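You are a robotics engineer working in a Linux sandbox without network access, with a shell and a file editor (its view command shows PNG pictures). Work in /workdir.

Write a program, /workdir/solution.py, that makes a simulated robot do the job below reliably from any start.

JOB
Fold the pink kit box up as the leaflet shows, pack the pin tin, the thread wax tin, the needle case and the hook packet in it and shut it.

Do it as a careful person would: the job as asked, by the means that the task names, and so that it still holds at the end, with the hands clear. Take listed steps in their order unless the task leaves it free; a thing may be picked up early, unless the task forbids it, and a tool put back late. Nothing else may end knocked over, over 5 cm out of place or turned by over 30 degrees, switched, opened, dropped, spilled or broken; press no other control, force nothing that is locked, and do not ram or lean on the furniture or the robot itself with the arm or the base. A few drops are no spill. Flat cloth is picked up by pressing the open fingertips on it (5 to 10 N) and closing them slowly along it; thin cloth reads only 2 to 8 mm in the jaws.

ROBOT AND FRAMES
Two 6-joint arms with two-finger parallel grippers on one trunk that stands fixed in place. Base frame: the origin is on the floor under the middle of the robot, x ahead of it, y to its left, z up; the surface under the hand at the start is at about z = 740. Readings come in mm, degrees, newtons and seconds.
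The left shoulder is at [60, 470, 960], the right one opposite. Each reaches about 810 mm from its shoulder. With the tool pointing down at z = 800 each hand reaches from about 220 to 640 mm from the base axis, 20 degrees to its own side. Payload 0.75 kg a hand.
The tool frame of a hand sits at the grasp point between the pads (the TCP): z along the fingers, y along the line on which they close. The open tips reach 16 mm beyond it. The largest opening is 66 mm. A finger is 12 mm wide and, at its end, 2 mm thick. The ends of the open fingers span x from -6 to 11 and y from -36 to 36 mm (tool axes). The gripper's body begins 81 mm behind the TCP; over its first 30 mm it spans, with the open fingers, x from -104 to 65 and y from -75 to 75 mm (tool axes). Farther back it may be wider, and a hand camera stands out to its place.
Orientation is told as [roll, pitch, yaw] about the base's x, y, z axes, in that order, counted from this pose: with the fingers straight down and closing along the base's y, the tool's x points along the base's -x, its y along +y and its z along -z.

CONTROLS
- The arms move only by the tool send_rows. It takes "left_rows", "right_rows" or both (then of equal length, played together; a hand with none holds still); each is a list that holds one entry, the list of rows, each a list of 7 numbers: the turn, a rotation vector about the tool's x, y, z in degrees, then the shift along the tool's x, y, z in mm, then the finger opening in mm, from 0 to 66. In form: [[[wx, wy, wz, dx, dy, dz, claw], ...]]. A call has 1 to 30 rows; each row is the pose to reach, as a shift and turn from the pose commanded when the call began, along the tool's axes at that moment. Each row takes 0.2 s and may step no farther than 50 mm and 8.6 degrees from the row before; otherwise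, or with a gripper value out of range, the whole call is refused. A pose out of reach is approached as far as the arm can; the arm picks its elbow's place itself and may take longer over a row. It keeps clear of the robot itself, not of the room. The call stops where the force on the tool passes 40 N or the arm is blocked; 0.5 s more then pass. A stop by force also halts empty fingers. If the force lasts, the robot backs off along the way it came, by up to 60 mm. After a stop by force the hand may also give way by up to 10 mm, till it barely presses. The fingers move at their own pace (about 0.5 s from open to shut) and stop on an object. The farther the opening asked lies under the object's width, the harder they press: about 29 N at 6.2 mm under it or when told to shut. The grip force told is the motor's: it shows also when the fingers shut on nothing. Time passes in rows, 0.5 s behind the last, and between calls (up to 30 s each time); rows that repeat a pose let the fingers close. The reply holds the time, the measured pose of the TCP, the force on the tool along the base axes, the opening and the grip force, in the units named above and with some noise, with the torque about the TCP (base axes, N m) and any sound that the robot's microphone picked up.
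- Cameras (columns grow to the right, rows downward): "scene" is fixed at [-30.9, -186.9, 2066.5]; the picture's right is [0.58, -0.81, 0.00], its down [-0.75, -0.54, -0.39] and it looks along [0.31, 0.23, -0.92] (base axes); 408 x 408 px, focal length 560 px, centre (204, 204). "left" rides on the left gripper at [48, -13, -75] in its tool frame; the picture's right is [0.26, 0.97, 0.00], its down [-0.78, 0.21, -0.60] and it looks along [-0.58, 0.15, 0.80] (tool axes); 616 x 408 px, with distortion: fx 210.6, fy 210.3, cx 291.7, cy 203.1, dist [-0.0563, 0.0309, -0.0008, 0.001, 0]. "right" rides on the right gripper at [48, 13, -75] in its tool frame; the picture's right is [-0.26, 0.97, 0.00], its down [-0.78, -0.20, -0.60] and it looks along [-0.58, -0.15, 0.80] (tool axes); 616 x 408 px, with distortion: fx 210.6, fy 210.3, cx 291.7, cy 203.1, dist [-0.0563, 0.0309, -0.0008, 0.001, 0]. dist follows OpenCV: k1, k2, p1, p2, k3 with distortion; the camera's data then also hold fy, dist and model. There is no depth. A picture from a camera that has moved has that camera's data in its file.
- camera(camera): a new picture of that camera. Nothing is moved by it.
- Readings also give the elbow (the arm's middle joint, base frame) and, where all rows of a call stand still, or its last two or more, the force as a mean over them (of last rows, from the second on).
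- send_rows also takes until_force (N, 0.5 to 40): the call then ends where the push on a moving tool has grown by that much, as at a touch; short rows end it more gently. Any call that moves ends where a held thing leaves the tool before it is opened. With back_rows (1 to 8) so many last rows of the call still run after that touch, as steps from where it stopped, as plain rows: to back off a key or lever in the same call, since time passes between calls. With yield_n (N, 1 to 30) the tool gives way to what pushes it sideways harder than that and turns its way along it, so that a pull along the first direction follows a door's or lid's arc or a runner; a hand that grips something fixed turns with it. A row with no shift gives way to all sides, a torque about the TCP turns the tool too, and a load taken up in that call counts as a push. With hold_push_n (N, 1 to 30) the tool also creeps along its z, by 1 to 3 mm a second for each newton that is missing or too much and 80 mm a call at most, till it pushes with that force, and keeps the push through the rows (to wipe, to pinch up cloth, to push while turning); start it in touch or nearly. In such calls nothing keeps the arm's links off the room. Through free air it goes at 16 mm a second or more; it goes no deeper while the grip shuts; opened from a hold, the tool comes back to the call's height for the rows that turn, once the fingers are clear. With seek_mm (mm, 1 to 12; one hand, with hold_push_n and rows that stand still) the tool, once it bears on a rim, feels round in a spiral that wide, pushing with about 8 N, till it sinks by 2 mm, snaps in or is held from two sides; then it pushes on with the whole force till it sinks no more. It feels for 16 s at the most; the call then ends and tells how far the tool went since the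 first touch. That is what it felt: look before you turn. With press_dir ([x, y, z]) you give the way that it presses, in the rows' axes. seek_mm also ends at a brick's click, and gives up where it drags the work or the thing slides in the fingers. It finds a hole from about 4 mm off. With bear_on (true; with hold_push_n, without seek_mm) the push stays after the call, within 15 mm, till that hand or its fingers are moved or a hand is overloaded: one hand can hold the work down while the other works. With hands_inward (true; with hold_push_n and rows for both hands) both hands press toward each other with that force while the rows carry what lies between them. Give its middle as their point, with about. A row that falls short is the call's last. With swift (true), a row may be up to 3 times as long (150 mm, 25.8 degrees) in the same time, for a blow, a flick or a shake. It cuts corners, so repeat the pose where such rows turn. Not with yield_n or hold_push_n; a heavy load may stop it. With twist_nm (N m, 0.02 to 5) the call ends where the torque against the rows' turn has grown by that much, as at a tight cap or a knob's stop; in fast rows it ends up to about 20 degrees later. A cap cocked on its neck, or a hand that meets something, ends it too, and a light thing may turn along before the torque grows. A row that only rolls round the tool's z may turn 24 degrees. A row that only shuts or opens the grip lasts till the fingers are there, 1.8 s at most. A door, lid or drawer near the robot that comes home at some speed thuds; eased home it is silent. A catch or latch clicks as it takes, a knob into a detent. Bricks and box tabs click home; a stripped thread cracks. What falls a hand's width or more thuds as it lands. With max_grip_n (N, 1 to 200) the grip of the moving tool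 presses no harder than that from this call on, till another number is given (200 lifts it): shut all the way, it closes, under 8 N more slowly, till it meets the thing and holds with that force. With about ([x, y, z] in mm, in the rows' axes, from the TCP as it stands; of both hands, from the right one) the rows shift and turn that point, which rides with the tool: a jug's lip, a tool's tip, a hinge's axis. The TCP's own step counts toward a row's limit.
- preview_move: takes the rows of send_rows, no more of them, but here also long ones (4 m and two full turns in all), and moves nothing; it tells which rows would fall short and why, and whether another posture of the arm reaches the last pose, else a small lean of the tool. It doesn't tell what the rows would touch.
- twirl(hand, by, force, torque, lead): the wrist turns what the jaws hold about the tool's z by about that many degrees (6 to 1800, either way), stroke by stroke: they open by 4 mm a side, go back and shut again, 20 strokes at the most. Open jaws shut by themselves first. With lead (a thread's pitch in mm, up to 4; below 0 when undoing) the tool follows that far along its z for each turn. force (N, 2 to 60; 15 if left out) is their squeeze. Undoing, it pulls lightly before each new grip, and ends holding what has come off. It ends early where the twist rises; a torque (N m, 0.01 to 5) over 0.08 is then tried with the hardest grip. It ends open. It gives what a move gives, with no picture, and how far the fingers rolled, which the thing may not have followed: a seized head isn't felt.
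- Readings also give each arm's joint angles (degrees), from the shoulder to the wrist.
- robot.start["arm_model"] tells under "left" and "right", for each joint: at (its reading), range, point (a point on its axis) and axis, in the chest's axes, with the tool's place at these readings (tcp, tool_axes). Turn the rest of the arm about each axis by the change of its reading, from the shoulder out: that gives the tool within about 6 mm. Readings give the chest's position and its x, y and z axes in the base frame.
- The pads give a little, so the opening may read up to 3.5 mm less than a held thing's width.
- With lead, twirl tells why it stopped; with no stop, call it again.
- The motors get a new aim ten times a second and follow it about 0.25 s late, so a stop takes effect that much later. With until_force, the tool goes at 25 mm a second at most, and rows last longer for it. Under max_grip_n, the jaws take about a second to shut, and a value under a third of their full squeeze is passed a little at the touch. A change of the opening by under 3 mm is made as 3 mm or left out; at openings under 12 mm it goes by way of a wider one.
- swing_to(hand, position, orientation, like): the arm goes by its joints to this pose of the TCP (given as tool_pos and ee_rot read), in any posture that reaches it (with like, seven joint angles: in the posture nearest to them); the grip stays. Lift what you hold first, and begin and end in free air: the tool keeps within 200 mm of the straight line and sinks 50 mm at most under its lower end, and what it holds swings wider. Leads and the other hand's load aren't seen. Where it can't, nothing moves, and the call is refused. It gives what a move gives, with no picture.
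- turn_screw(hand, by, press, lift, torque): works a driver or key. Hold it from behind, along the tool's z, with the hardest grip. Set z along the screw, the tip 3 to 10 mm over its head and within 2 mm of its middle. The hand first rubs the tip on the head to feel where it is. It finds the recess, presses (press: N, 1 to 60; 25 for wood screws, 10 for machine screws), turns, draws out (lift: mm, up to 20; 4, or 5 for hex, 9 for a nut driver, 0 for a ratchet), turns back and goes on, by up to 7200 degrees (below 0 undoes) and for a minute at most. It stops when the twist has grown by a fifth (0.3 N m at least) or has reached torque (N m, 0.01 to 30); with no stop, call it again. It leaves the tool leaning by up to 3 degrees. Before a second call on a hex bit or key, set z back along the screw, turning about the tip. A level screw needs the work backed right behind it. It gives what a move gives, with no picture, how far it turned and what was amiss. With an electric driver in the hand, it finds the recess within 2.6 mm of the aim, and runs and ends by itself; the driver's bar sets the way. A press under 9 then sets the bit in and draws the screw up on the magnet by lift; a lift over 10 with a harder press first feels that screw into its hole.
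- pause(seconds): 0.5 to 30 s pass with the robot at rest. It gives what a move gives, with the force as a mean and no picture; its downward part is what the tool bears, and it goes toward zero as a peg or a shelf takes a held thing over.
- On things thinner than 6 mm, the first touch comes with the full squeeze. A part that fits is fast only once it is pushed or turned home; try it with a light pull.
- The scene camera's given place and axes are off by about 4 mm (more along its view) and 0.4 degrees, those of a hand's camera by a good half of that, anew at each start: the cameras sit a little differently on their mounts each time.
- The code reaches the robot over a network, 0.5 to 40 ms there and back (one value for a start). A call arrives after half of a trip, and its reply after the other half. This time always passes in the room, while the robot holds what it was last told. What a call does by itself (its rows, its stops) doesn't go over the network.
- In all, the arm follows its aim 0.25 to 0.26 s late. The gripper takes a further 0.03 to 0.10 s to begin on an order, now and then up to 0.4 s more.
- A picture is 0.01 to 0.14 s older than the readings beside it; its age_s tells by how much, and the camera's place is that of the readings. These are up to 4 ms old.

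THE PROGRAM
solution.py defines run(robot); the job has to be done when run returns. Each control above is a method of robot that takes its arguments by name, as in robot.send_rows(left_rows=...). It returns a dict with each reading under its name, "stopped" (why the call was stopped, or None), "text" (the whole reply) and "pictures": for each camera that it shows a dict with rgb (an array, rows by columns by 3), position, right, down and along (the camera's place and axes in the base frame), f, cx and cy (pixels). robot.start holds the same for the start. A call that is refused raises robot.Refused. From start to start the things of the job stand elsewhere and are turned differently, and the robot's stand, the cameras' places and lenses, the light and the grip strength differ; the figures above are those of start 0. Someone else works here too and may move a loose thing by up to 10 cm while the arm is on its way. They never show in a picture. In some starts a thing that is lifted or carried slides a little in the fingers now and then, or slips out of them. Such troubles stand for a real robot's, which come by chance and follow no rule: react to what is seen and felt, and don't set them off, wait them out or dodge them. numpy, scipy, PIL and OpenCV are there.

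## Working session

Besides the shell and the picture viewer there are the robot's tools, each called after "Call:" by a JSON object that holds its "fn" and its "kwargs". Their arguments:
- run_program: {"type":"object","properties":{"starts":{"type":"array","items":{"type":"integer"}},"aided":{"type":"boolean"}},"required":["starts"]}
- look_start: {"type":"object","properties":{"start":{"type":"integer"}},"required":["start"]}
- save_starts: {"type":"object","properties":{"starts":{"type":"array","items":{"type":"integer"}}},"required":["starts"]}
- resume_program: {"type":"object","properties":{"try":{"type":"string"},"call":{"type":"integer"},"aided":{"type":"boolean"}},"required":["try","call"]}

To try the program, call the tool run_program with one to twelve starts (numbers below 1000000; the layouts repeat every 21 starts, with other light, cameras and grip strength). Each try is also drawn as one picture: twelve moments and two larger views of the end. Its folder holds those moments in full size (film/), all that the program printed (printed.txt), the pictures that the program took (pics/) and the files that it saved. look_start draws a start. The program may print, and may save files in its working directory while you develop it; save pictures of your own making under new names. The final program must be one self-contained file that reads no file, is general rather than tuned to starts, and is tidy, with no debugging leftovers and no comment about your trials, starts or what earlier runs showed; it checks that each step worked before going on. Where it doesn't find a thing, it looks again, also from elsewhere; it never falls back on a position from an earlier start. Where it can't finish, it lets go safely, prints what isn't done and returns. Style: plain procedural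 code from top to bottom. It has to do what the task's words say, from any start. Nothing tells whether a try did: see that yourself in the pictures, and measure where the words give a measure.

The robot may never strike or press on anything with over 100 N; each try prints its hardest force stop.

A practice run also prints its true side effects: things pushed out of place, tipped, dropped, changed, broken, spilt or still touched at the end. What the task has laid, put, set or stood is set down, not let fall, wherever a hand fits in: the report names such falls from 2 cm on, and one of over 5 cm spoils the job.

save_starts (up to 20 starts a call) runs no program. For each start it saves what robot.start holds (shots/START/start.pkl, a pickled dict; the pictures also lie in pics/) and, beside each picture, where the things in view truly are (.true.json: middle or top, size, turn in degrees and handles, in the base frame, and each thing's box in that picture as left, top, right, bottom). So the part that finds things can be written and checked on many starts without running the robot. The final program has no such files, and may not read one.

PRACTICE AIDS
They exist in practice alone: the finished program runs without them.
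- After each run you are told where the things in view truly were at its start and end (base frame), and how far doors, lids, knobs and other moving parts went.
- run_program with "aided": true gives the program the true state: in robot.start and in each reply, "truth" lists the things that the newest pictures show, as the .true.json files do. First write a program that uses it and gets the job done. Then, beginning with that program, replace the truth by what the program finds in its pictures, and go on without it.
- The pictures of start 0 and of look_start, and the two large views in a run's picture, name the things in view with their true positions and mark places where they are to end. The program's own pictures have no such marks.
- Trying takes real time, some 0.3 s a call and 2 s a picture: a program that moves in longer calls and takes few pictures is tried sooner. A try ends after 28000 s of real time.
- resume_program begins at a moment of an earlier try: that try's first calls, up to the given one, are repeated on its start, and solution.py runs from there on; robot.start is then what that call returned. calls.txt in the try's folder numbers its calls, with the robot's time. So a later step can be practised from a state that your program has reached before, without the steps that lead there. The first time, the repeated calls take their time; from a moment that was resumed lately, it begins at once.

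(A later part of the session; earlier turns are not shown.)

```bash
cd /workdir && cat src/h_run.py src/f_pack.py src/g_close.py
```

```text
# ---------------------------------------------------------------- finding things again

def views_around():
    """Views of the table: from the scene camera, then from the hands at one place after another."""
    park()
    for camera in ("scene", *HANDS):
        yield take_view(camera)
    for x, y in ((330, 230), (340, 70), (450, 330), (450, 150)):
        for hand in HANDS:
            travel(hand, Pose(vec(x, y * SIDE[hand], 930), leaning(0, 0, 0), 66))
            yield take_view(hand)
            park(hand)


def seek(*names):
    missing = list(names)
    for view in views_around():
        missing = [name for name in missing if not find_things(view, name)]
        if not missing:
            return
    raise Trouble(f"the {missing[0]} is nowhere to be seen")


def seek_box(yaws):
    if not any(find_box(view, yaws) for view in views_around()):
        raise Trouble("the box is nowhere to be seen")
    box_was_touched()


def get_bearings(start):
    """Find the box and the notions, and learn the arms' errors by looking at the blank from several postures."""
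    known = {hand: fit_fingers(hand, start["pictures"][hand], state["claw", hand]) for hand in HANDS}
    for hand in HANDS:
        swing(hand, parked(hand))
    seek_box(range(0, 360, 6))
    for hand in HANDS:
        for x, y, z, spin, lean, toward in VIEWPOINTS:
            s, away = SIDE[hand], (box_pose()[0] + 60 * box_pose()[1][:, 1] - shoulder(hand)) * [1, 1, 0]
            over = shoulder(hand) * [1, 1, 0] + unit(away) * min(np.linalg.norm(away), 505)
            try:
                travel(hand, Pose(over + vec(x, s * y, TABLE + z), leaning(s * spin, lean, s * toward), 66))
                view = look(hand)
                known[hand] = known[hand] or fit_fingers(hand, view["picture"], 66)
            except Mishap as mishap:
                say("MISHAP", mishap)
                seek_box(range(0, 360, 6))
        park(hand)
    say("fingers", known)
    seek(*THINGS)


VIEWPOINTS = ((0, 0, 160, 0, 10, 180), (0, -40, 110, -70, 30, -90), (40, 0, 100, -120, 12, 180),
              (-20, -40, 110, 30, 35, -40), (0, 20, 80, -60, 0, 0))


def free_hands():
    """Let go of whatever is pressed or pinched, and take both hands out of the way."""
    let_up()
    for hand in HANDS:
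        here = hand_pose(hand)
        if here.p[2] < TABLE + 110:
            move(hand, here._replace(claw=state["claw", hand]))
            set_claw(hand, min(66, here.claw + 20))
            move(hand, withdrawn(aimed_pose(hand), 45), step=15)
    park()


def recover(worked):
    """After a mishap, find out anew where the box and the notions are, and how the creases that were worked stand."""
    free_hands()
    for name in worked:
        expect(name, angle(name), 15)
    seek_box(box_place()[2] + np.arange(-40, 41, 4))
    missing = [name for name in NOTIONS if name not in {*state["things"], *state["packed"]}]
    if missing:
        seek(*missing)


# ---------------------------------------------------------------- the job
# Each step has a usual place (x, y, yaw) of the box where both hands have room for it:
# one for a blank that lay with its lid to the left, and one for the right.

PLACES = {
    "near side": ((425, -125, 10), (432, -65, 172)),
    "far side": ((352, -155, -16), (380, -115, 170)),
    "ears": ((365, -200, 3), (352, -15, 186)),
    "front": ((386, -122, -20), (390, -36, 168)),
    "lock": ((386, -122, -20), (392, 48, 202)),
    "back": ((358, -92, -37), (368, 30, 205)),
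    "wings": ((300, -20, -90), (300, -20, -90)),
    "lid": ((370, 35, -120), (370, 35, -120))}
Step = namedtuple("Step", "what place plan action done worked after", defaults=[(), ()])
ATTEMPTS = 5


def move_box(goal):
    """Bring the box as far toward a goal as there is room; by a wall if one stands already."""
    grips = wall_grips() if state["clicks"] else [grip for s in (-1, 1) if angle(("side", s)) > 60 for grip in side_grips(s)]
    way = way_to(goal)
    let_up()
    for share in (1, 0.5, 0.3):
        near = way[round(share * (len(way) - 1))]
        plan = plan_slide(grips, near) if grips else plan_drag(near)
        if room_of(plan) > 3:
            break
    (slide_box if grips else drag_blank)(chosen(plan), near)


def roomy_place(step):
    """A step's usual place, or else one near it where the hands have more room; that room comes first."""
    here = box_place()

    def rated(goal):
        state["mean"][PLACE] = goal = clear_of_things(goal)
        room = min(room_of(step.plan()), 3 * room_for_card(goal))
        state["mean"][PLACE] = here
        return room, goal

    found = rated(step.place or here)
    for reach in (1, 2, 1, 3):
        if found[0] < 8:
            shifts = reach * np.vstack([np.eye(3), -np.eye(3)]) * [15, 18, 7]
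            found = max([found] + [rated(found[1] + shift) for shift in shifts], key=lambda entry: entry[0])
            say("search", found)
    return found


def make_room(step):
    """Move the box to where the hands have room for a step, and plan that."""
    room, goal = roomy_place(step)
    for _ in range(5):
        plan = step.plan() if box_is_at(goal) else None
        if room_of(plan) > min(5, room - 3):
            return chosen(plan)
        move_box(goal)
    return chosen(step.plan())


def job_steps(right):
    near, label = 1 if right else -1, {-1: "left", 1: "right"}
    front, places = ["front", "rim", "inner"], {name: pair[right] for name, pair in PLACES.items()}

    def fold(what, place, name, plan, action, least, *after):
        return Step(what, places[place], lambda: plan(name), lambda found: action(name, found), lambda: angle(name) > least,
                    [name], after)

    def stow(name):
        return Step(f"pack the {name}", places["lid"], lambda: plan_packing(name), lambda _: pack(name),
                    lambda: is_packed(name))

    ears = [fold(f"fold the {label[s]} {ear} in", "ears", (ear, s), plan_ear, fold_ear, 0.52 * EAR_BENDS[ear])
            for ear, s in (("front ear", -near), ("front ear", near), ("back ear", near), ("back ear", -near))]
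    top = Step("bend the wall top over", places["front"], plan_top_bend, bend_top,
               lambda: roll_now() > 45 and angle("front") + roll_now() > 84, front)
    lock = Step("click the inner wall down", places["lock"], plan_lock, lock_front,
                lambda: state["clicks"] and roll_now() > 160, front + [("side", -1), ("side", 1)], [top])
    back = Step("fold the back wall up", places["back"], lambda: plan_tipping(front_grips(), TIPPED), raise_back,
                lambda: tray_tilt() > 27 and angle("lid") < 20, ["back", "lid"], ears[2:])
    firm = Step("press the inner wall home", None, plan_firming, firm_front, lambda: "front" in state["pressed"])
    return [
        fold(f"fold the {label[near]} side up", "near side", ("side", near), plan_side, fold_side, 70),
        fold(f"fold the {label[-near]} side up", "far side", ("side", -near), plan_side, fold_side, 70),
        *ears,
        Step("raise the front wall", places["front"], plan_front_lift, lift_front, lambda: angle("front") > 25, front),
        top,
        lock,
        firm,
        back,
        fold("fold the lid's flap in", "back", "flap", plan_lid_fold, fold_on_lid, 62, back),
        *(fold(f"fold the lid's {label[s]} wing in", "wings", ("wing", s), plan_lid_fold, fold_on_lid, 88, back) for s in (-1, 1)),
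        Step("set the tray down", None, lambda: plan_tipping(wall_grips(), 0), lower_tray, lambda: state["base"] == "floor", ["back"]),
        firm._replace(place=places["lid"]),
        *map(stow, NOTIONS),
        Step("shut the lid", places["lid"], plan_swing, shut_lid, lambda: "lid" in state["pressed"] and lid_swing() > AJAR,
             ["back", "lid", "flap"])]


def carry_out(step):
    """Try a step until it is seen to be done; a step that it builds on is mended first."""
    reason = "it does not hold"
    for attempt in range(ATTEMPTS):
        say("=====", step.what, attempt); checkpoint(step.what, attempt)
        try:
            if attempt:
                recover(step.worked)
            if not step.done():
                for earlier in step.after:
                    if not earlier.done():
                        carry_out(earlier)
                step.action(make_room(step))
            if step.done():
                return
        except Mishap as mishap:
            reason = mishap
            say("MISHAP", mishap); peek("scene")
    raise Trouble(reason)


def run(robot):
    begin(robot)
    left_to_do = ["the whole job"]
    try:
        get_bearings(robot.start)
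        steps = job_steps(lid_to_the_right())
        for k, step in enumerate(steps):
            left_to_do = [later.what for later in steps[k:]]
            carry_out(step)
        print("The box is folded, packed and shut.")
    except (Trouble, Mishap, robot.Refused) as trouble:
        print(f"Stopped: {trouble}. Not done: {'; '.join(left_to_do)}.")
    try:
        free_hands()
    except (Mishap, robot.Refused) as trouble:
        print(f"The hands could not be cleared: {trouble}.")


# ---------------------------------------------------------------- packing
# Each notion's spot in the box leaves room for the fingers, the wings and the flap.

SPOTS = {"pin tin": (-31, -24, 90), "thread wax tin": (33, -27, 90), "needle case": (-37, 27, 0), "hook packet": (47, 25, 0)}
GENTLE_GRIP, GRIP_HEIGHT, OVER_WALLS = 12.0, 5.0, 66.0


def gripping(foot, spin, lean, claw):
    """The hand around a thing that stands at a point, closing across a heading and leaning along it."""
    R = leaning(spin, lean, spin)
    return tip_at(foot + UP * GRIP_HEIGHT + 6 * R[:, 2] * [1, 1, 0], R, 0, claw)


def picking(name, turned, lean):
    foot, yaw = state["things"][name]
    return gripping(foot, yaw + turned, lean, min(66, THINGS[name].width + 24))


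def setting(name, turned, lean):
    x, y, yaw = SPOTS[name]
    return gripping(vec(x, y, CARD), yaw + turned, lean, THINGS[name].width)


def plan_packing(name):
    turns = range(0, 360, 180 if THINGS[name].length > THINGS[name].width else 30)
    options = [(abs(lean) / 3, (turned, flip, lean), [to_box(picking(name, turned, lean)), setting(name, flip, lean)])
               for turned, flip, lean in product(turns, (0, 180), (0, -15, 15, -30, 30))]
    around = card_tree([creases()], [name, BOARD])
    return best(plan for hand in HANDS for plan in rate(hand, options, [(around, around), (around, FREE)], 1))


def holds_thing(hand, name):
    return abs(state["reply"][hand + "_gripper_width"] + 1 - THINGS[name].width) < 6


def pick_up(name):
    """Go over a notion until it is seen to be right under the hand, and lift it."""
    for _ in range(4):
        plan, foot = chosen(plan_packing(name)), state["things"][name][0]
        hand, (turned, _, lean), spin = plan.hand, plan.choice, state["things"][name][1] + plan.choice[0]
        park(other(hand))
        travel(hand, raised(picking(name, turned, lean), 60))
        if not find_things(look(hand), name):
            del state["things"][name]
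            raise Mishap(f"the {name} is not where it was expected")
        if np.linalg.norm(state["things"][name][0] - foot) < 20:
            break
    turned += 180 * round((spin - turned - state["things"][name][1]) / 180)
    pose = picking(name, turned, lean)
    glide(hand, raised(pose, 40), raised(pose, 24))
    tell(hand, "above")
    move(hand, pose, step=8)
    tell(hand, "down"); peek(hand)
    set_claw(hand, 0, GENTLE_GRIP)
    tell(hand, "shut")
    if holds_thing(hand, name):
        del state["things"][name]
        state["fallen"].add(name)
        move(hand, raised(aimed_pose(hand), OVER_WALLS))
    if not holds_thing(hand, name):
        raise Mishap(f"the {name} is not in the fingers")
    return plan, pose._replace(claw=0)


def seen_in_hand(view, hand, name, lean):
    """By how much a held thing sits off the fingertips, along them."""
    p, R = hand_pose(hand)[:2]
    spin = np.degrees(np.arctan2(-R[0, 1], R[1, 1]))
    usual = p - gripping(np.zeros(3), spin, lean, 0).p
    score, foot, yaw = match_thing(view, name, usual, (30, 30), spin + np.arange(-6, 7, 3), 1)
    say("in hand", score, (foot - usual) @ rot_z(spin), wrap(yaw - spin))
    return (foot - usual) @ rot_z(spin)[:, 0] * (score > 1)


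def set_down(hand, pose, name):
    glide(hand, raised(pose, 50), raised(pose, 26))
    move(hand, raised(pose, 4), pose._replace(force=-3 * UP), step=6)
    tell(hand, "down")
    move(hand, pose)
    if holds_thing(hand, name):
        state["fallen"].discard(name)
    set_claw(hand, min(66, THINGS[name].width + 8))
    move(hand, raised(aimed_pose(hand), 80))


def pack(name):
    plan, origin = pick_up(name)
    hand, (_, flip, lean) = plan.hand, plan.choice
    pose = setting(name, flip, lean)._replace(claw=0)
    try:
        travel(hand, from_box(raised(pose, OVER_WALLS + 8)))
        view = look(hand)
    except Mishap:
        if holds_thing(hand, name):
            travel(hand, raised(origin, OVER_WALLS))
            set_down(hand, origin, name)
        raise
    if not holds_thing(hand, name):
        raise Mishap(f"the {name} has slipped out")
    shift = rot_z(SPOTS[name][2] + flip)[:, 0] * seen_in_hand(view, hand, name, lean)
    set_down(hand, from_box(pose._replace(p=pose.p - shift)), name)
    box_was_touched()
    find_things(look(hand), name)


def is_packed(name):
    """Whether a notion lies in the box, out of the way of the wings and the flap; from then on it goes with the box."""
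    if name in state["things"] and name not in state["fallen"]:
        (foot, yaw), (b, B) = state["things"][name], box_pose()
        corners = (footprint(name, yaw) + (foot - b)[:2]) @ B[:2, :2]
        say("packed?", name, corners.min(0), corners.max(0))
        if (abs(corners - [0, 3]) < [87, 62]).all():
            del state["things"][name]
            state["packed"].add(name)
    return name in state["packed"]


# ---------------------------------------------------------------- shutting the lid

LID_HINGE, TUCKING, TUCKED, AJAR = 119.7, 148.0, 168.0, 172.0
LEVER = 48.0, 15.0


def lid_swing():
    return angle("back") + angle("lid")


def lid_shape(total):
    """Crease angles as the lid swings over: the back wall goes first, then the lid's own crease."""
    back = max(angle("back"), min(total - angle("lid"), np.interp(total - angle("lid"), [55, 100], [55, 90])))
    return creases({"back": back, "lid": total - back})


def swinging(s, skew, spin, total, gap=0, out=0):
    """Shut fingers come in from side s and lie behind the lid."""
    point, F = panel_point(lid_shape(total), "lid", (s * (66 + out), LID_HINGE + 100))
    R = rot_z(skew) @ turn([0, s * np.interp(total, [60, 160], [75, 40]), 0]) @ leaning(spin, 0, 0)
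    edges = (finger_edges(0, 0) - TIP) @ R.T @ F
    sunk = edges[s * edges[:, 0] < 26, 2].max() + CARD / 2 + gap
    return Pose(point - F[:, 2] * sunk - R @ TIP, R, 0, F[:, 2] * 2 * (gap == 0))


def planted(x, flip, lean):
    """Both fingertips stand on the double wall, the hand leaning out to the front."""
    R = turn([lean, 0, 0]) @ tool_axes(-UP, vec(flip, 0, 0))
    corner = min((vec(side, 0, 16) for side in (-2, 7.5)), key=lambda point: R[2] @ point)
    return Pose(vec(x, -67 + state["inset"], 51) - R @ corner, R, 34)


def plan_swing():
    totals = np.maximum(lid_swing(), (0, 0, 70, 100, 130, 180))
    options = [(abs(skew) / 10, (s, skew, spin), [swinging(s, skew, spin, total, 8, 50 * (k == 0)) for k, total in enumerate(totals)])
               for s, skew, spin in product((-1, 1), range(-30, 31, 15), range(0, 360, 90))]
    stands = [(abs(x) / 8, (x, flip), [planted(x, flip, lean)._replace(force=-12 * UP) for lean in LEVER])
              for x in range(-30, 31, 15) for flip in (-1, 1)]
    plans = []
    for hand in HANDS:
        works = rate(hand, options, [(card_tree([lid_shape(total)]), FREE) for total in totals], 8)
        for work, stand in product(works, rate(other(hand), stands, [(card_tree([lid_shape(TUCKING)]), FREE)] * 2, 10)):
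            room = min(work.room, stand.room, 0.7 * gap_between(work.balls, stand.balls))
            plans.append(work._replace(worth=room - work.room + work.worth - stand.room + stand.worth, room=room, hold=stand.choice))
    return best(plans)


def expect_lid(back, lid, flap):
    for name, value, spread in (("back", back, 4), ("lid", lid, 8), ("flap", flap, 8)):
        expect(name, value, spread)
    box_was_touched()


def shut_lid(plan):
    """One hand swings the lid over. The other holds the box down, and its sloping fingers steer the flap in."""
    hand, holder, start = plan.hand, other(plan.hand), min(lid_swing(), AJAR)

    def sweep(first, last, push=None):
        """Tells by how much the lid stays above the end of the sweep."""
        poses = [swinging(*plan.choice, total) for total in np.linspace(first, last, 2 + int((last - first) / 5))]
        stroke(hand, *(pose._replace(force=-push * UP) if push else pose for pose in poses), step=8)
        tell(hand, f"to {last}")
        return height_over_aim(hand)

    park()
    if start < TUCKED:
        land_on_wall(holder, planted(*plan.hold, LEVER[0]), -12 * UP)
    travel(hand, from_box(swinging(*plan.choice, start, 8, 50)))
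    stroke(hand, swinging(*plan.choice, start, 8))
    if start < TUCKED:
        sweep(start, max(start, TUCKING)); peek(holder)
        stroke(holder, planted(*plan.hold, LEVER[1])._replace(force=-12 * UP), degrees=3); peek(holder)
        sweep(TUCKING, AJAR - 2, 4); peek(holder)
        away = planted(*plan.hold, 35)
        stroke(holder, away._replace(force=-3 * UP), withdrawn(away, 50))
    if sweep(AJAR - 2, AJAR, 4) < 7 and (sweep(AJAR, 180, 5) < 0 or sweep(180, 180, 10) < 2):
        dwell(5)
        stroke(hand, swinging(*plan.choice, 180, 25), step=4)
        state["pressed"].add("lid")
        expect_lid(88, 92, 87)
    else:
        stroke(hand, *(swinging(*plan.choice, total, 8) for total in (160, 150, 140)), swinging(*plan.choice, 140, 8, 50))
        state["inset"] += 2.5
        expect_lid(82, 60, 70)
    park()
    look("scene")
```

```bash
cd /workdir && cat src/a_head.py && sed -n 215,434p src/b_vision.py
```

```text
"""Fold the pink kit box, pack the four notions in it and shut it."""
import re
from collections import namedtuple
from contextlib import suppress
from itertools import product

import cv2
import numpy as np
from scipy.ndimage import map_coordinates
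from scipy.spatial import cKDTree
from scipy.spatial.distance import cdist
from scipy.spatial.transform import Rotation

TABLE = 740.0
HANDS = ("left", "right")
UP = np.array([0.0, 0.0, 1.0])
state = {}


class Trouble(Exception):
    """A step did not work and cannot be mended."""


class Mishap(Exception):
    """A stroke went wrong and may be tried again."""


# ---------------------------------------------------------------- geometry

def vec(*parts):
    return np.array(parts, float)


def unit(v):
    return np.asarray(v, float) / np.linalg.norm(v)


def turn(rotvec):
    """Rotation matrix of a rotation vector in degrees."""
    return cv2.Rodrigues(np.radians(np.asarray(rotvec, float)))[0]


def rotvec(R):
    return Rotation.from_matrix(R).as_rotvec(degrees=True)


def rot_y(deg):
    c, s = np.cos(np.radians(deg)), np.sin(np.radians(deg))
    return np.array([[c, 0, s], [0, 1, 0], [-s, 0, c]])


def rot_z(deg):
    c, s = np.cos(np.radians(deg)), np.sin(np.radians(deg))
    return np.array([[c, -s, 0], [s, c, 0], [0, 0, 1]])


def wrap(deg):
    return (deg + 180) % 360 - 180


def tool_axes(along, closing):
    """Tool axes with the fingers along one direction, closing as near as may be along another."""
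    z = unit(along)
    y = unit(closing - z * (z @ closing))
    return np.stack([np.cross(y, z), y, z], 1)


# ---------------------------------------------------------------- the arms

SIDE = {"left": 1, "right": -1}
UPPER_ARM, ELBOW_OFFSET, FOREARM, WRIST = 300.0, 59.55, 300.0, 199.7


def shoulder(hand):
    return vec(60, 470 * SIDE[hand], 960)


def forward(hand, q):
    """Pose of the TCP at the six joint angles q."""
    s = -SIDE[hand]
    upper = rot_z(s * q[0]) @ rot_y(q[1])
    fore = upper @ rot_y(q[2])
    R = fore @ rot_z(s * q[3]) @ rot_y(q[4]) @ rot_z(s * q[5])
    return shoulder(hand) + upper @ vec(ELBOW_OFFSET, 0, UPPER_ARM) + FOREARM * fore[:, 2] + WRIST * R[:, 2], R


def inverse(hand, p, R):
    """Joint angles for a pose of the TCP; beyond reach, those of the stretched arm."""
    s = -SIDE[hand]
    w = p - WRIST * R[:, 2] - shoulder(hand)
    upper, offset = np.hypot(UPPER_ARM, ELBOW_OFFSET), np.arctan2(ELBOW_OFFSET, UPPER_ARM)
    bend = np.arccos(np.clip((w @ w - upper ** 2 - FOREARM ** 2) / (2 * upper * FOREARM), -1, 1))
    lift = np.arctan2(np.hypot(w[0], w[1]), w[2]) - np.arctan2(FOREARM * np.sin(bend), upper + FOREARM * np.cos(bend))
    waist, lift, elbow = np.degrees([np.arctan2(w[1], w[0]), lift - offset, bend + offset])
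    M = (rot_z(waist) @ rot_y(lift + elbow)).T @ R
    roll, pitch, spin = np.degrees([np.arctan2(M[1, 2], M[0, 2]), np.arccos(np.clip(M[2, 2], -1, 1)),
                                    np.arctan2(M[2, 1], -M[2, 0])])
    return vec(s * waist, lift, elbow, s * roll, pitch, s * spin)


def joint_margin(hand, p, R):
    """Degrees by which a pose stays inside the joint ranges and away from the arm's singular postures."""
    q = inverse(hand, p, R)
    return min(68 - q[1], (q[2] - 42) / 2, 170 - q[2], 170 - abs(q[3]), q[4] - 10, 124 - q[4], 172 - abs(q[5]))


# ---------------------------------------------------------------- the hands

TIP = vec(2.8, 0, 16)


def fingertip(finger, claw):
    """Middle of a fingertip's inner edge in the tool frame; finger is +1 or -1, or 0 for the point between them."""
    return TIP + vec(0, finger * claw / 2, 0)


def finger_edges(finger, claw):
    """Points along the four long edges of a finger, or of both."""
    tip = np.array([(-2, 0, 16), (7.5, 0, 16), (-2, 2.3, 16), (7.5, 2.3, 16)])
    root = np.array([(-23, 3, -44), (27, 3, -44), (-20, 27, -44), (22, 27, -44)])
    points = (tip + (root - tip) * np.linspace(0, 1, 61)[:, None, None]).reshape(-1, 3) + vec(0, claw / 2, 0)
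    return np.vstack([points * [1, s, 1] for s in ([finger] if finger else [-1, 1])])


FINGER_BALLS = np.array([(2.8, 1.5, 12, 5), (2.8, 4, 0, 9), (8, 8, -15, 11), (-4, 8, -15, 11), (14, 14, -38, 16),
                         (-12, 14, -38, 16), (8, 15, -60, 18), (-8, 15, -60, 18)])
BODY_BALLS = np.array([(x, y, -82, 20) for x in (-10, 10) for y in (-62, -35, 0, 35, 62)] + [
    (-12, 0, -113, 33), (-55, 0, -120, 16), (-80, 0, -115, 30), (-100, 0, -112, 31), (50, 13, -79, 18),
    (50, -13, -79, 18), (0, 0, -150, 38), (0, 0, -195, 40)])
FINGERS = 2 * len(FINGER_BALLS)


def hand_balls(hand, p, R, claw):
    """Centres and radii of balls that cover the fingers (they come first), the gripper and the forearm."""
    finger = FINGER_BALLS + [0, claw / 2, 0, 0]
    balls = np.vstack([finger, finger * [1, -1, 1, 1], BODY_BALLS])
    q = inverse(hand, p, R)
    forearm = rot_z(-SIDE[hand] * q[0]) @ rot_y(q[1] + q[2])[:, 2]
    return (np.vstack([balls[:, :3] @ R.T + p, p - WRIST * R[:, 2] - np.outer([50, 100, 150, 200], forearm)]),
            np.r_[balls[:, 3], 32, 32, 35, 35])


def gap_between(a, b):
    return (cdist(a[0], b[0]) - a[1][:, None] - b[1]).min()


# ---------------------------------------------------------------- the blank

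CARD = 2.8


def both_halves(half):
    return half + [(-x, y) for x, y in half[::-1]]


def blank_panels():
    """Each panel's parent, a point of its crease, its direction from the crease and its outline, lying flat.

    The box frame has its origin under the middle of the floor and its y toward the lid."""
    panels = {
        "floor": (None, None, None, both_halves([(96.4, -71.6), (96.4, 71.6)])),
        "front": ("floor", (0, -71.6), (0, -1), both_halves([(96.4, -119.7), (96.4, -71.6)])),
        "rim": ("front", (0, -119.7), (0, -1), both_halves([(94.2, -126.4), (94.6, -119.7)])),
        "inner": ("rim", (0, -126.4), (0, -1), both_halves(
            [(36, -170.9), (37.7, -173.7), (69.8, -173.7), (71.5, -170.9), (91.4, -170.9), (94.2, -126.4)])),
        "back": ("floor", (0, 71.6), (0, 1), both_halves([(96.4, 71.6), (96.4, 119.7)])),
        "lid": ("back", (0, 119.7), (0, 1), both_halves([(92, 119.7), (92, 252.7)])),
        "flap": ("lid", (0, 252.7), (0, 1), both_halves([(87.8, 252.7), (76.3, 292.2)]))}
    pairs = {
        "side": ("floor", (96.4, 0), (1, 0), [(96.4, -68.3), (144.4, -68.3), (144.4, 68.3), (96.4, 68.3)]),
        "front ear": ("side", (0, -68.3), (0, -1),
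                      [(99.7, -126.6), (133, -126.6), (142.9, -106.7), (142.9, -68.3), (99.7, -68.3)]),
        "back ear": ("side", (0, 68.3), (0, 1),
                     [(99.7, 68.3), (142.9, 68.3), (142.9, 103.3), (133, 122.6), (99.7, 122.6)]),
        "wing": ("lid", (92, 0), (1, 0),
                 [(92, 124.3), (102, 127.5), (109.5, 132.7), (116, 140), (132.2, 171), (132.2, 229.6), (92, 245.8)])}
    for s in (-1, 1):
        for name, (parent, crease, way, outline) in pairs.items():
            panels[name, s] = ((parent, s) if parent in pairs else parent, (s * crease[0], crease[1]),
                               (s * way[0], way[1]), [(s * x, y) for x, y in outline][::s])
    return panels


PANELS = blank_panels()
NAMES = list(PANELS)
INDEX = {name: i for i, name in enumerate(NAMES)}


def blank_samples():
    """A map of the flat blank (half millimetres), and points with tangents along every outline and slot."""
    layout = np.full((1000, 640), -1, np.int16)
    slots = [[(s * x, y) for x, y in [(35.2, -67), (35.2, -62.8), (71.5, -62.8), (71.5, -67)]][::s] for s in (-1, 1)]
    rows = []
    for i, outline in [(i, PANELS[name][3]) for i, name in enumerate(NAMES)] + [(-1, slot) for slot in slots]:
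        outline = np.array(outline, float)
        cv2.fillPoly(layout, [np.round((outline + [160, 190]) * 32).astype(np.int32)], i, shift=4)
        for a, b in zip(outline, np.roll(outline, -1, 0)):
            n = max(1, int(np.linalg.norm(b - a) / 2))
            rows += [(max(i, 0), *(a + (b - a) * (k + 0.5) / n), 0, *unit(b - a), 0) for k in range(n)]
    rows = np.array(rows)
    return layout, rows[:, 0].astype(int), rows[:, 1:4], rows[:, 4:7]


def carried_by(name):
    return [] if name == "floor" else [name] + carried_by(PANELS[name][0])


LAYOUT, EDGE_PANEL, EDGE_POINT, EDGE_TANGENT = blank_samples()
MOVED_BY = np.array([[crease in carried_by(name) for crease in NAMES] for name in NAMES], int)


def panel_frames(angles):
    """For each panel the turn and shift that take it from the flat blank to its place in the box frame.

    The panel that lies on the mat, the base, keeps its place."""
    R, t = np.zeros((len(NAMES), 3, 3)), np.zeros((len(NAMES), 3))
    R[0], t[0] = np.eye(3), UP * CARD / 2
    for i in range(1, len(NAMES)):
        parent, crease, way, _ = PANELS[NAMES[i]]
        j, fold, c = INDEX[parent], turn(vec(way[1], -way[0], 0) * angles[i]), vec(*crease, 0)
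        R[i], t[i] = R[j] @ fold, t[j] + R[j] @ (c - fold @ c)
    base = INDEX[state["base"]]
    return R[base].T @ R, (t - t[base]) @ R[base] + t[0]


def panel_at(x, y):
    """Number of the panel at points of the flat blank, or -1."""
    return LAYOUT[np.clip((y + 190) * 2 + 0.5, 0, 999).astype(int), np.clip((x + 160) * 2 + 0.5, 0, 639).astype(int)]


CUT_EDGE = panel_at(*(EDGE_POINT + 1.5 * np.cross(EDGE_TANGENT, UP))[:, :2].T) < 0


def cast(frames, origin, rays):
    """How far along each ray it first meets the card (inf where it does not)."""
    depth = np.full(len(rays), np.inf)
    for i, (R, t) in enumerate(zip(*frames)):
        o, d = (origin - t) @ R, rays @ R
        for face in (-CARD / 2, CARD / 2):
            k = (face - o[2]) / np.where(abs(d[:, 2]) < 1e-9, 1e-9, d[:, 2])
            hit = (panel_at(o[0] + k * d[:, 0], o[1] + k * d[:, 1]) == i) & (k > 0)
            depth = np.where(hit, np.minimum(depth, k), depth)
    return depth


def card_cloud(angles, without=()):
    """Points that cover the card, but for some panels, in the box frame."""
    x, y = (grid.ravel() for grid in np.meshgrid(np.arange(-144, 145, 6.0), np.arange(-170, 292, 6.0)))
    panel = np.r_[panel_at(x, y), EDGE_PANEL[::2]]
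    keep = ~np.isin(panel, [-1] + [INDEX[name] for name in without])
    R, t = panel_frames(angles)
    return np.einsum("nij,nj->ni", R[panel[keep]], np.vstack([np.c_[x, y, 0 * x], EDGE_POINT[::2]])[keep]) + t[panel[keep]]


def panel_point(angles, name, spot):
    """Where a spot of the flat blank lies in the box frame, and the axes of its panel."""
    R, t = (part[INDEX[name]] for part in panel_frames(angles))
    return R @ vec(*spot, 0) + t, R
        _, crease, way, _ = PANELS[NAMES[i]]
        axis, pivot = frames[0][i] @ vec(way[1], -way[0], 0), frames[0][i] @ vec(*crease, 0) + frames[1][i]
        moved = MOVED_BY[panel, i] - MOVED_BY[INDEX[state["base"]], i]
        J[:, SLOT["creases"][i]] = np.radians(np.cross(points - pivot, gradient) @ axis) * moved
    return ((image - seen) * normals).sum(1) * f, J, counts


def fit_view(view, prior=None, cov=None):
    """The estimate, or a guess in its place, as one view would change it."""
    prior, information = state["mean"] if prior is None else prior, np.linalg.inv(state["cov"] if cov is None else cov)
    x = prior.copy()
    for scale in (16, 10, 6, 4, 2.5, 1.5, 1, 1):
        residual, J, counts = edge_residuals(view, x, 3 * scale + 6)
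        weight = counts / (1 + (residual / scale) ** 2) ** 2 / (10 * scale ** 2)
        H = information + J.T @ (J * weight[:, None])
        x -= np.linalg.solve(H, J.T @ (weight * residual) + information @ (x - prior))
    matched = counts[abs(residual) < 1.5]
    return Fit(x, np.linalg.inv(H), state["base"], matched.sum(), ((matched == 1).sum() + 40) / (len(view["edges"][0]) + 40))


def other_guesses():
    """The estimate with a crease that was just worked at other angles, or with the box shifted."""
    mean, cov = state["mean"], state["cov"]
    spread = np.sqrt(np.diag(cov))
    for i in SLOT["creases"][spread[SLOT["creases"]] > 4]:
        yield from ((np.where(np.arange(STATE_SIZE) == i, bend, mean), cov) for bend in (2, 30, 60, 90) if abs(bend - mean[i]) > 12)
    wide = cov.copy()
    wide[PLACE, PLACE] += [64, 64, 9]
    yield mean, wide
    for i in PLACE:
        yield from ((mean + shift * wide[i] / np.sqrt(wide[i, i]), wide) for shift in (-2, 2))


def best_fit(view):
    """The fit of the estimate to a view, unless another guess explains clearly more."""
    fit = fit_view(view)
    for guess in other_guesses():
        if fit.worth > 0.92 * len(view["edges"][0]) + FLUTE_WORTH * len(view["flutes"]) - 10:
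            break
        rival = fit_view(view, *guess)
        if rival.worth > 1.04 * fit.worth + 12:
            fit = rival
    return fit


def adopt(fit):
    state["mean"], state["cov"], state["base"] = fit[:3]


def fit_fingers(hand, picture, claw):
    """Learn where a hand's camera sits from the outline of the fingertips; tells whether they were made out."""
    image = colours(picture)[0]
    dark = robot_parts(image)
    edge, edge_normal = find_edges(picture, image.mean(2), 5, ~dark, dark)
    corners = np.array([(-9.7, 2.2, -6), (-2, 0, 16), (7.5, 0, 16), (7.5, 3.2, 16), (12.1, 12.2, -6)]) + [0, claw / 2, 0]
    lines = [(s, corners[i] * [1, s, 1], corners[i + 1] * [1, s, 1]) for s in (-1, 1) for i in (0, 1, 3)]
    points = np.vstack([np.linspace(a, b, 24)[2:-2] for _, a, b in lines])
    tangents = np.repeat([s * (b - a) for s, a, b in lines], 20, 0)
    (o, C), slots, f = state["mount", hand], SLOT[hand, "mount"], picture["f"]
    prior, information, x = state["mean"], np.linalg.inv(state["cov"]), state["mean"].copy()
    for scale in (8, 5, 3, 2, 1, 1):
        eye, axes = o + x[slots[:3]], turn(x[slots[3:]]) @ C
        seen, tangent = (points - eye) @ axes, tangents @ axes
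        image = seen[:, :2] / seen[:, 2:]
        normals = (tangent[:, :2] - image * tangent[:, 2:])[:, ::-1] * [-1, 1]
        normals /= np.linalg.norm(normals, axis=1, keepdims=True)
        gap, j = cKDTree(np.c_[edge * f, edge_normal * 25]).query(np.c_[image * f, normals * 25])
        residual = ((image - edge[j]) * normals).sum(1) * f
        gradient = np.c_[normals, -(normals * image).sum(1)] @ axes.T * f / seen[:, 2:]
        J = np.zeros((len(points), STATE_SIZE))
        J[:, slots] = np.c_[-gradient, np.radians(np.cross(gradient, points - eye))]
        weight = (gap < 3 * scale + 3) / (1 + (residual / scale) ** 2) ** 2 / (3 * scale ** 2)
        H = information + J.T @ (J * weight[:, None])
        x -= np.linalg.solve(H, J.T @ (weight * residual) + information @ (x - prior))
    found = ((gap < 5) & (abs(residual) < 1)).reshape(6, -1).mean(1).min() > 0.4
    if found:
        state["mean"], state["cov"] = x, np.linalg.inv(H)
    return found


def make_view(camera, picture, reply):
    layers = colours(picture)
    return {"camera": camera, "picture": picture, "colours": layers,
            "edges": find_edges(picture, layers[0][..., 0], 5, *card_and_mat(*layers)), "flutes": find_flutes(picture, *layers),
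            "read": None if camera == "scene" else read_pose(reply, camera)}


def pixels_of(view, points):
    """Where points of the base frame lie in a view's picture; those behind the camera or far aside, outside it."""
    o, C = camera_pose(view)
    seen = (np.reshape(points, (-1, 3)) - o) @ C
    pixels = cv2.projectPoints(seen, np.zeros(3), np.zeros(3), *lens(view["picture"]))[0].reshape(-1, 2)
    pixels[(seen[:, 2] < 5) | (abs(seen[:, :2]).max(1) > 2.2 * seen[:, 2])] = -99
    return pixels


def on_plane(view, layer, xs, ys, z):
    """A layer of a picture as it lies on a level plane; rows go along x and columns along y."""
    grid = np.stack(np.meshgrid(xs, ys, [z], indexing="ij"), -1)
    return cv2.remap(layer.astype(np.float32), pixels_of(view, grid).astype(np.float32).reshape(len(xs), -1, 2), None,
                     cv2.INTER_LINEAR)


def box_candidates(view, yaws, cell=6):
    """Places (x, y, yaw) at which the card, folded as it is, covers most of the pink in a view; the best first."""
    card, hidden = card_and_mat(*view["colours"])[0], robot_parts(view["colours"][0])
    xs, ys = np.arange(-120, 960, cell), np.arange(-840, 780, cell)
    pink = on_plane(view, np.where(card, 1, np.where(hidden, 0, -1)), xs, ys, TABLE)
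    eye, cloud, found = camera_pose(view)[0] - box_pose()[0], card_cloud(creases()), []
    for yaw in yaws:
        points = cloud @ rot_z(yaw).T
        cells = np.round((points[:, :2] - np.outer(points[:, 2] / eye[2], eye[:2])) / cell).astype(int)
        shadow = np.zeros(np.ptp(cells, axis=0) + 1, np.float32)
        shadow[tuple((cells - cells.min(0)).T)] = 1
        cover = cv2.matchTemplate(pink, cv2.morphologyEx(shadow, cv2.MORPH_CLOSE, np.ones((3, 3))), cv2.TM_CCORR)
        corner = np.unravel_index(cover.argmax(), cover.shape) - cells.min(0)
        found.append((cover.max(), vec(xs[0] + corner[0] * cell, ys[0] + corner[1] * cell, yaw)))
    return [place for _, place in sorted(found, key=lambda entry: -entry[0])]


def box_is_near(place, spread):
    reset(PLACE, place, [spread, spread, spread / 2])


def find_box(view, yaws):
    """Search a whole view for the box, which may lie on its floor or its lid once the back wall is folded;
    tells whether a place was found that explains the card's edges."""
    before, fits = Fit(state["mean"].copy(), state["cov"].copy(), state["base"], 0, 0), []
    for state["base"] in ("floor", "back") if state["clicks"] else ("floor",):
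        places = []
        for place in box_candidates(view, yaws)[:5]:
            box_is_near(place, 12)
            places.append(fit_view(view))
        box_is_near(max(places, key=lambda fit: fit.worth).mean[PLACE], 8)
        fits += [*places, best_fit(view)]
    fit = max(fits, key=lambda fit: fit.worth)
    found = fit.share > 0.75 and fit.worth > 100
    adopt(fit if found else before)
    say("find_box", view["camera"], found, fit.base, [(round(f.worth), round(f.share, 2)) for f in fits[5::6]], len(view["edges"][0]), est_line(), "TRUE", truth_line())
    return found


# ---------------------------------------------------------------- the notions
# Each is known by its colour and outline; its place is the middle of its foot and its turn.

Thing = namedtuple("Thing", "length width height red blue brightness")
BOARD = "notions board"
THINGS = {
    BOARD: Thing(240, 160, 8, (-0.06, 0.16), (-0.42, -0.19), 70),
    "pin tin": Thing(50, 50, 18, (-2, -0.36), (-0.12, 0.2), 50),
    "thread wax tin": Thing(44, 44, 18, (-0.08, 0.26), (-2, -0.56), 60),
    "needle case": Thing(85, 28, 18, (0.02, 0.7), (0.2, 2), 25),
    "hook packet": Thing(65, 40, 18, (-0.1, 0.17), (-0.19, 0.1), 125)}
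NOTIONS = list(THINGS)[1:]


def footprint(name, yaw):
    length, width = THINGS[name][:2]
    if length == width:
        return np.array([(rot_z(deg) @ vec(length / 2, 0, 0))[:2] for deg in range(0, 360, 10)])
    return np.array([(1, 1), (-1, 1), (-1, -1), (1, -1)]) * [length / 2, width / 2] @ rot_z(yaw)[:2, :2].T


def lies_within(point, centre, yaw, length, width):
    return (abs((point - centre) @ rot_z(yaw))[:2] < [length / 2, width / 2]).all()


def support_at(point):
    """The height of what a thing stands on."""
    if lies_within(point, box_pose()[0], box_place()[2], 193, 143):
        return TABLE + CARD
    on_board = BOARD in state["things"] and lies_within(point, *state["things"][BOARD], *THINGS[BOARD][:2])
    return TABLE + THINGS[BOARD].height * on_board


def match_thing(view, name, near, reach, yaws, cell):
    """How well (up to 2) a thing's top stands out at its best place within reach of a point, and that place."""
    thing, (image, red, blue) = THINGS[name], view["colours"]
    own = ((thing.red[0] < red) & (red < thing.red[1]) & (thing.blue[0] < blue) & (blue < thing.blue[1])
           & (image[..., 1] > thing.brightness))
    half = int((np.hypot(thing.length, thing.width) / 2 + 26) / cell)
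    xs, ys = (near[i] + cell * np.arange(-(reach[i] // cell) - half, reach[i] // cell + half + 1) for i in (0, 1))
    layer = on_plane(view, np.where(own, 1, np.where(robot_parts(image), 0, -1)), xs, ys, near[2] + thing.height)
    layer = cv2.morphologyEx(layer, cv2.MORPH_CLOSE, np.ones((9 // cell,) * 2))
    eye, found = camera_pose(view)[0] - near, []

    def filled(points):
        hull = cv2.convexHull(np.round((points[:, ::-1] / cell + half) * 16).astype(np.int32))
        return cv2.fillConvexPoly(np.zeros((2 * half + 1,) * 2, np.float32), hull, 1, shift=4)

    for yaw in yaws if thing.length > thing.width else [0]:
        outline = footprint(name, yaw)
        top, whole = filled(outline), filled(np.vstack([outline, outline + eye[:2] * thing.height / eye[2]]))
        ring = cv2.dilate(whole, np.ones((1 + 2 * (7 // cell),) * 2)) - whole
        score = cv2.matchTemplate(layer, top / top.sum() - ring / ring.sum(), cv2.TM_CCORR)
        i, j = np.unravel_index(score.argmax(), score.shape)
        found.append((score[i, j], vec(xs[i + half], ys[j + half], near[2]), yaw))
    return max(found, key=lambda entry: entry[0])


def find_things(view, *names):
    """Search the table in a view for some things, and note their places; tells whether all were seen."""
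    seen = 0
    for name in names:
        _, point, yaw = match_thing(view, name, vec(410, 0, TABLE + 4), (225, 450), range(0, 180, 6), 3)
        point[2] = TABLE if name == BOARD else support_at(point)
        score, point, yaw = match_thing(view, name, point, (14, 14), yaw + np.arange(-7.5, 8, 1.5), 1)
        say("thing", name, round(score, 2), point, yaw, "TRUE", TRUTH.get(name, {}).get("centre"), TRUTH.get(name, {}).get("yaw"))
        if score > (0.85 if name == BOARD else 1.3):
            state["things"][name], seen = (point, yaw), seen + 1
    return seen == len(names)


def thing_cloud(name):
    """Points that cover a thing's top."""
    point, yaw = state["things"][name]
    outline = footprint(name, yaw)
    rim = np.vstack([np.linspace(a, b, 2 + int(np.linalg.norm(b - a) / 6)) for a, b in zip(outline, np.roll(outline, 1, 0))])
    points = np.vstack([rim * share for share in np.linspace(1, 0.2, 5)])
    return np.c_[points, np.full(len(points), THINGS[name].height)] + point
```

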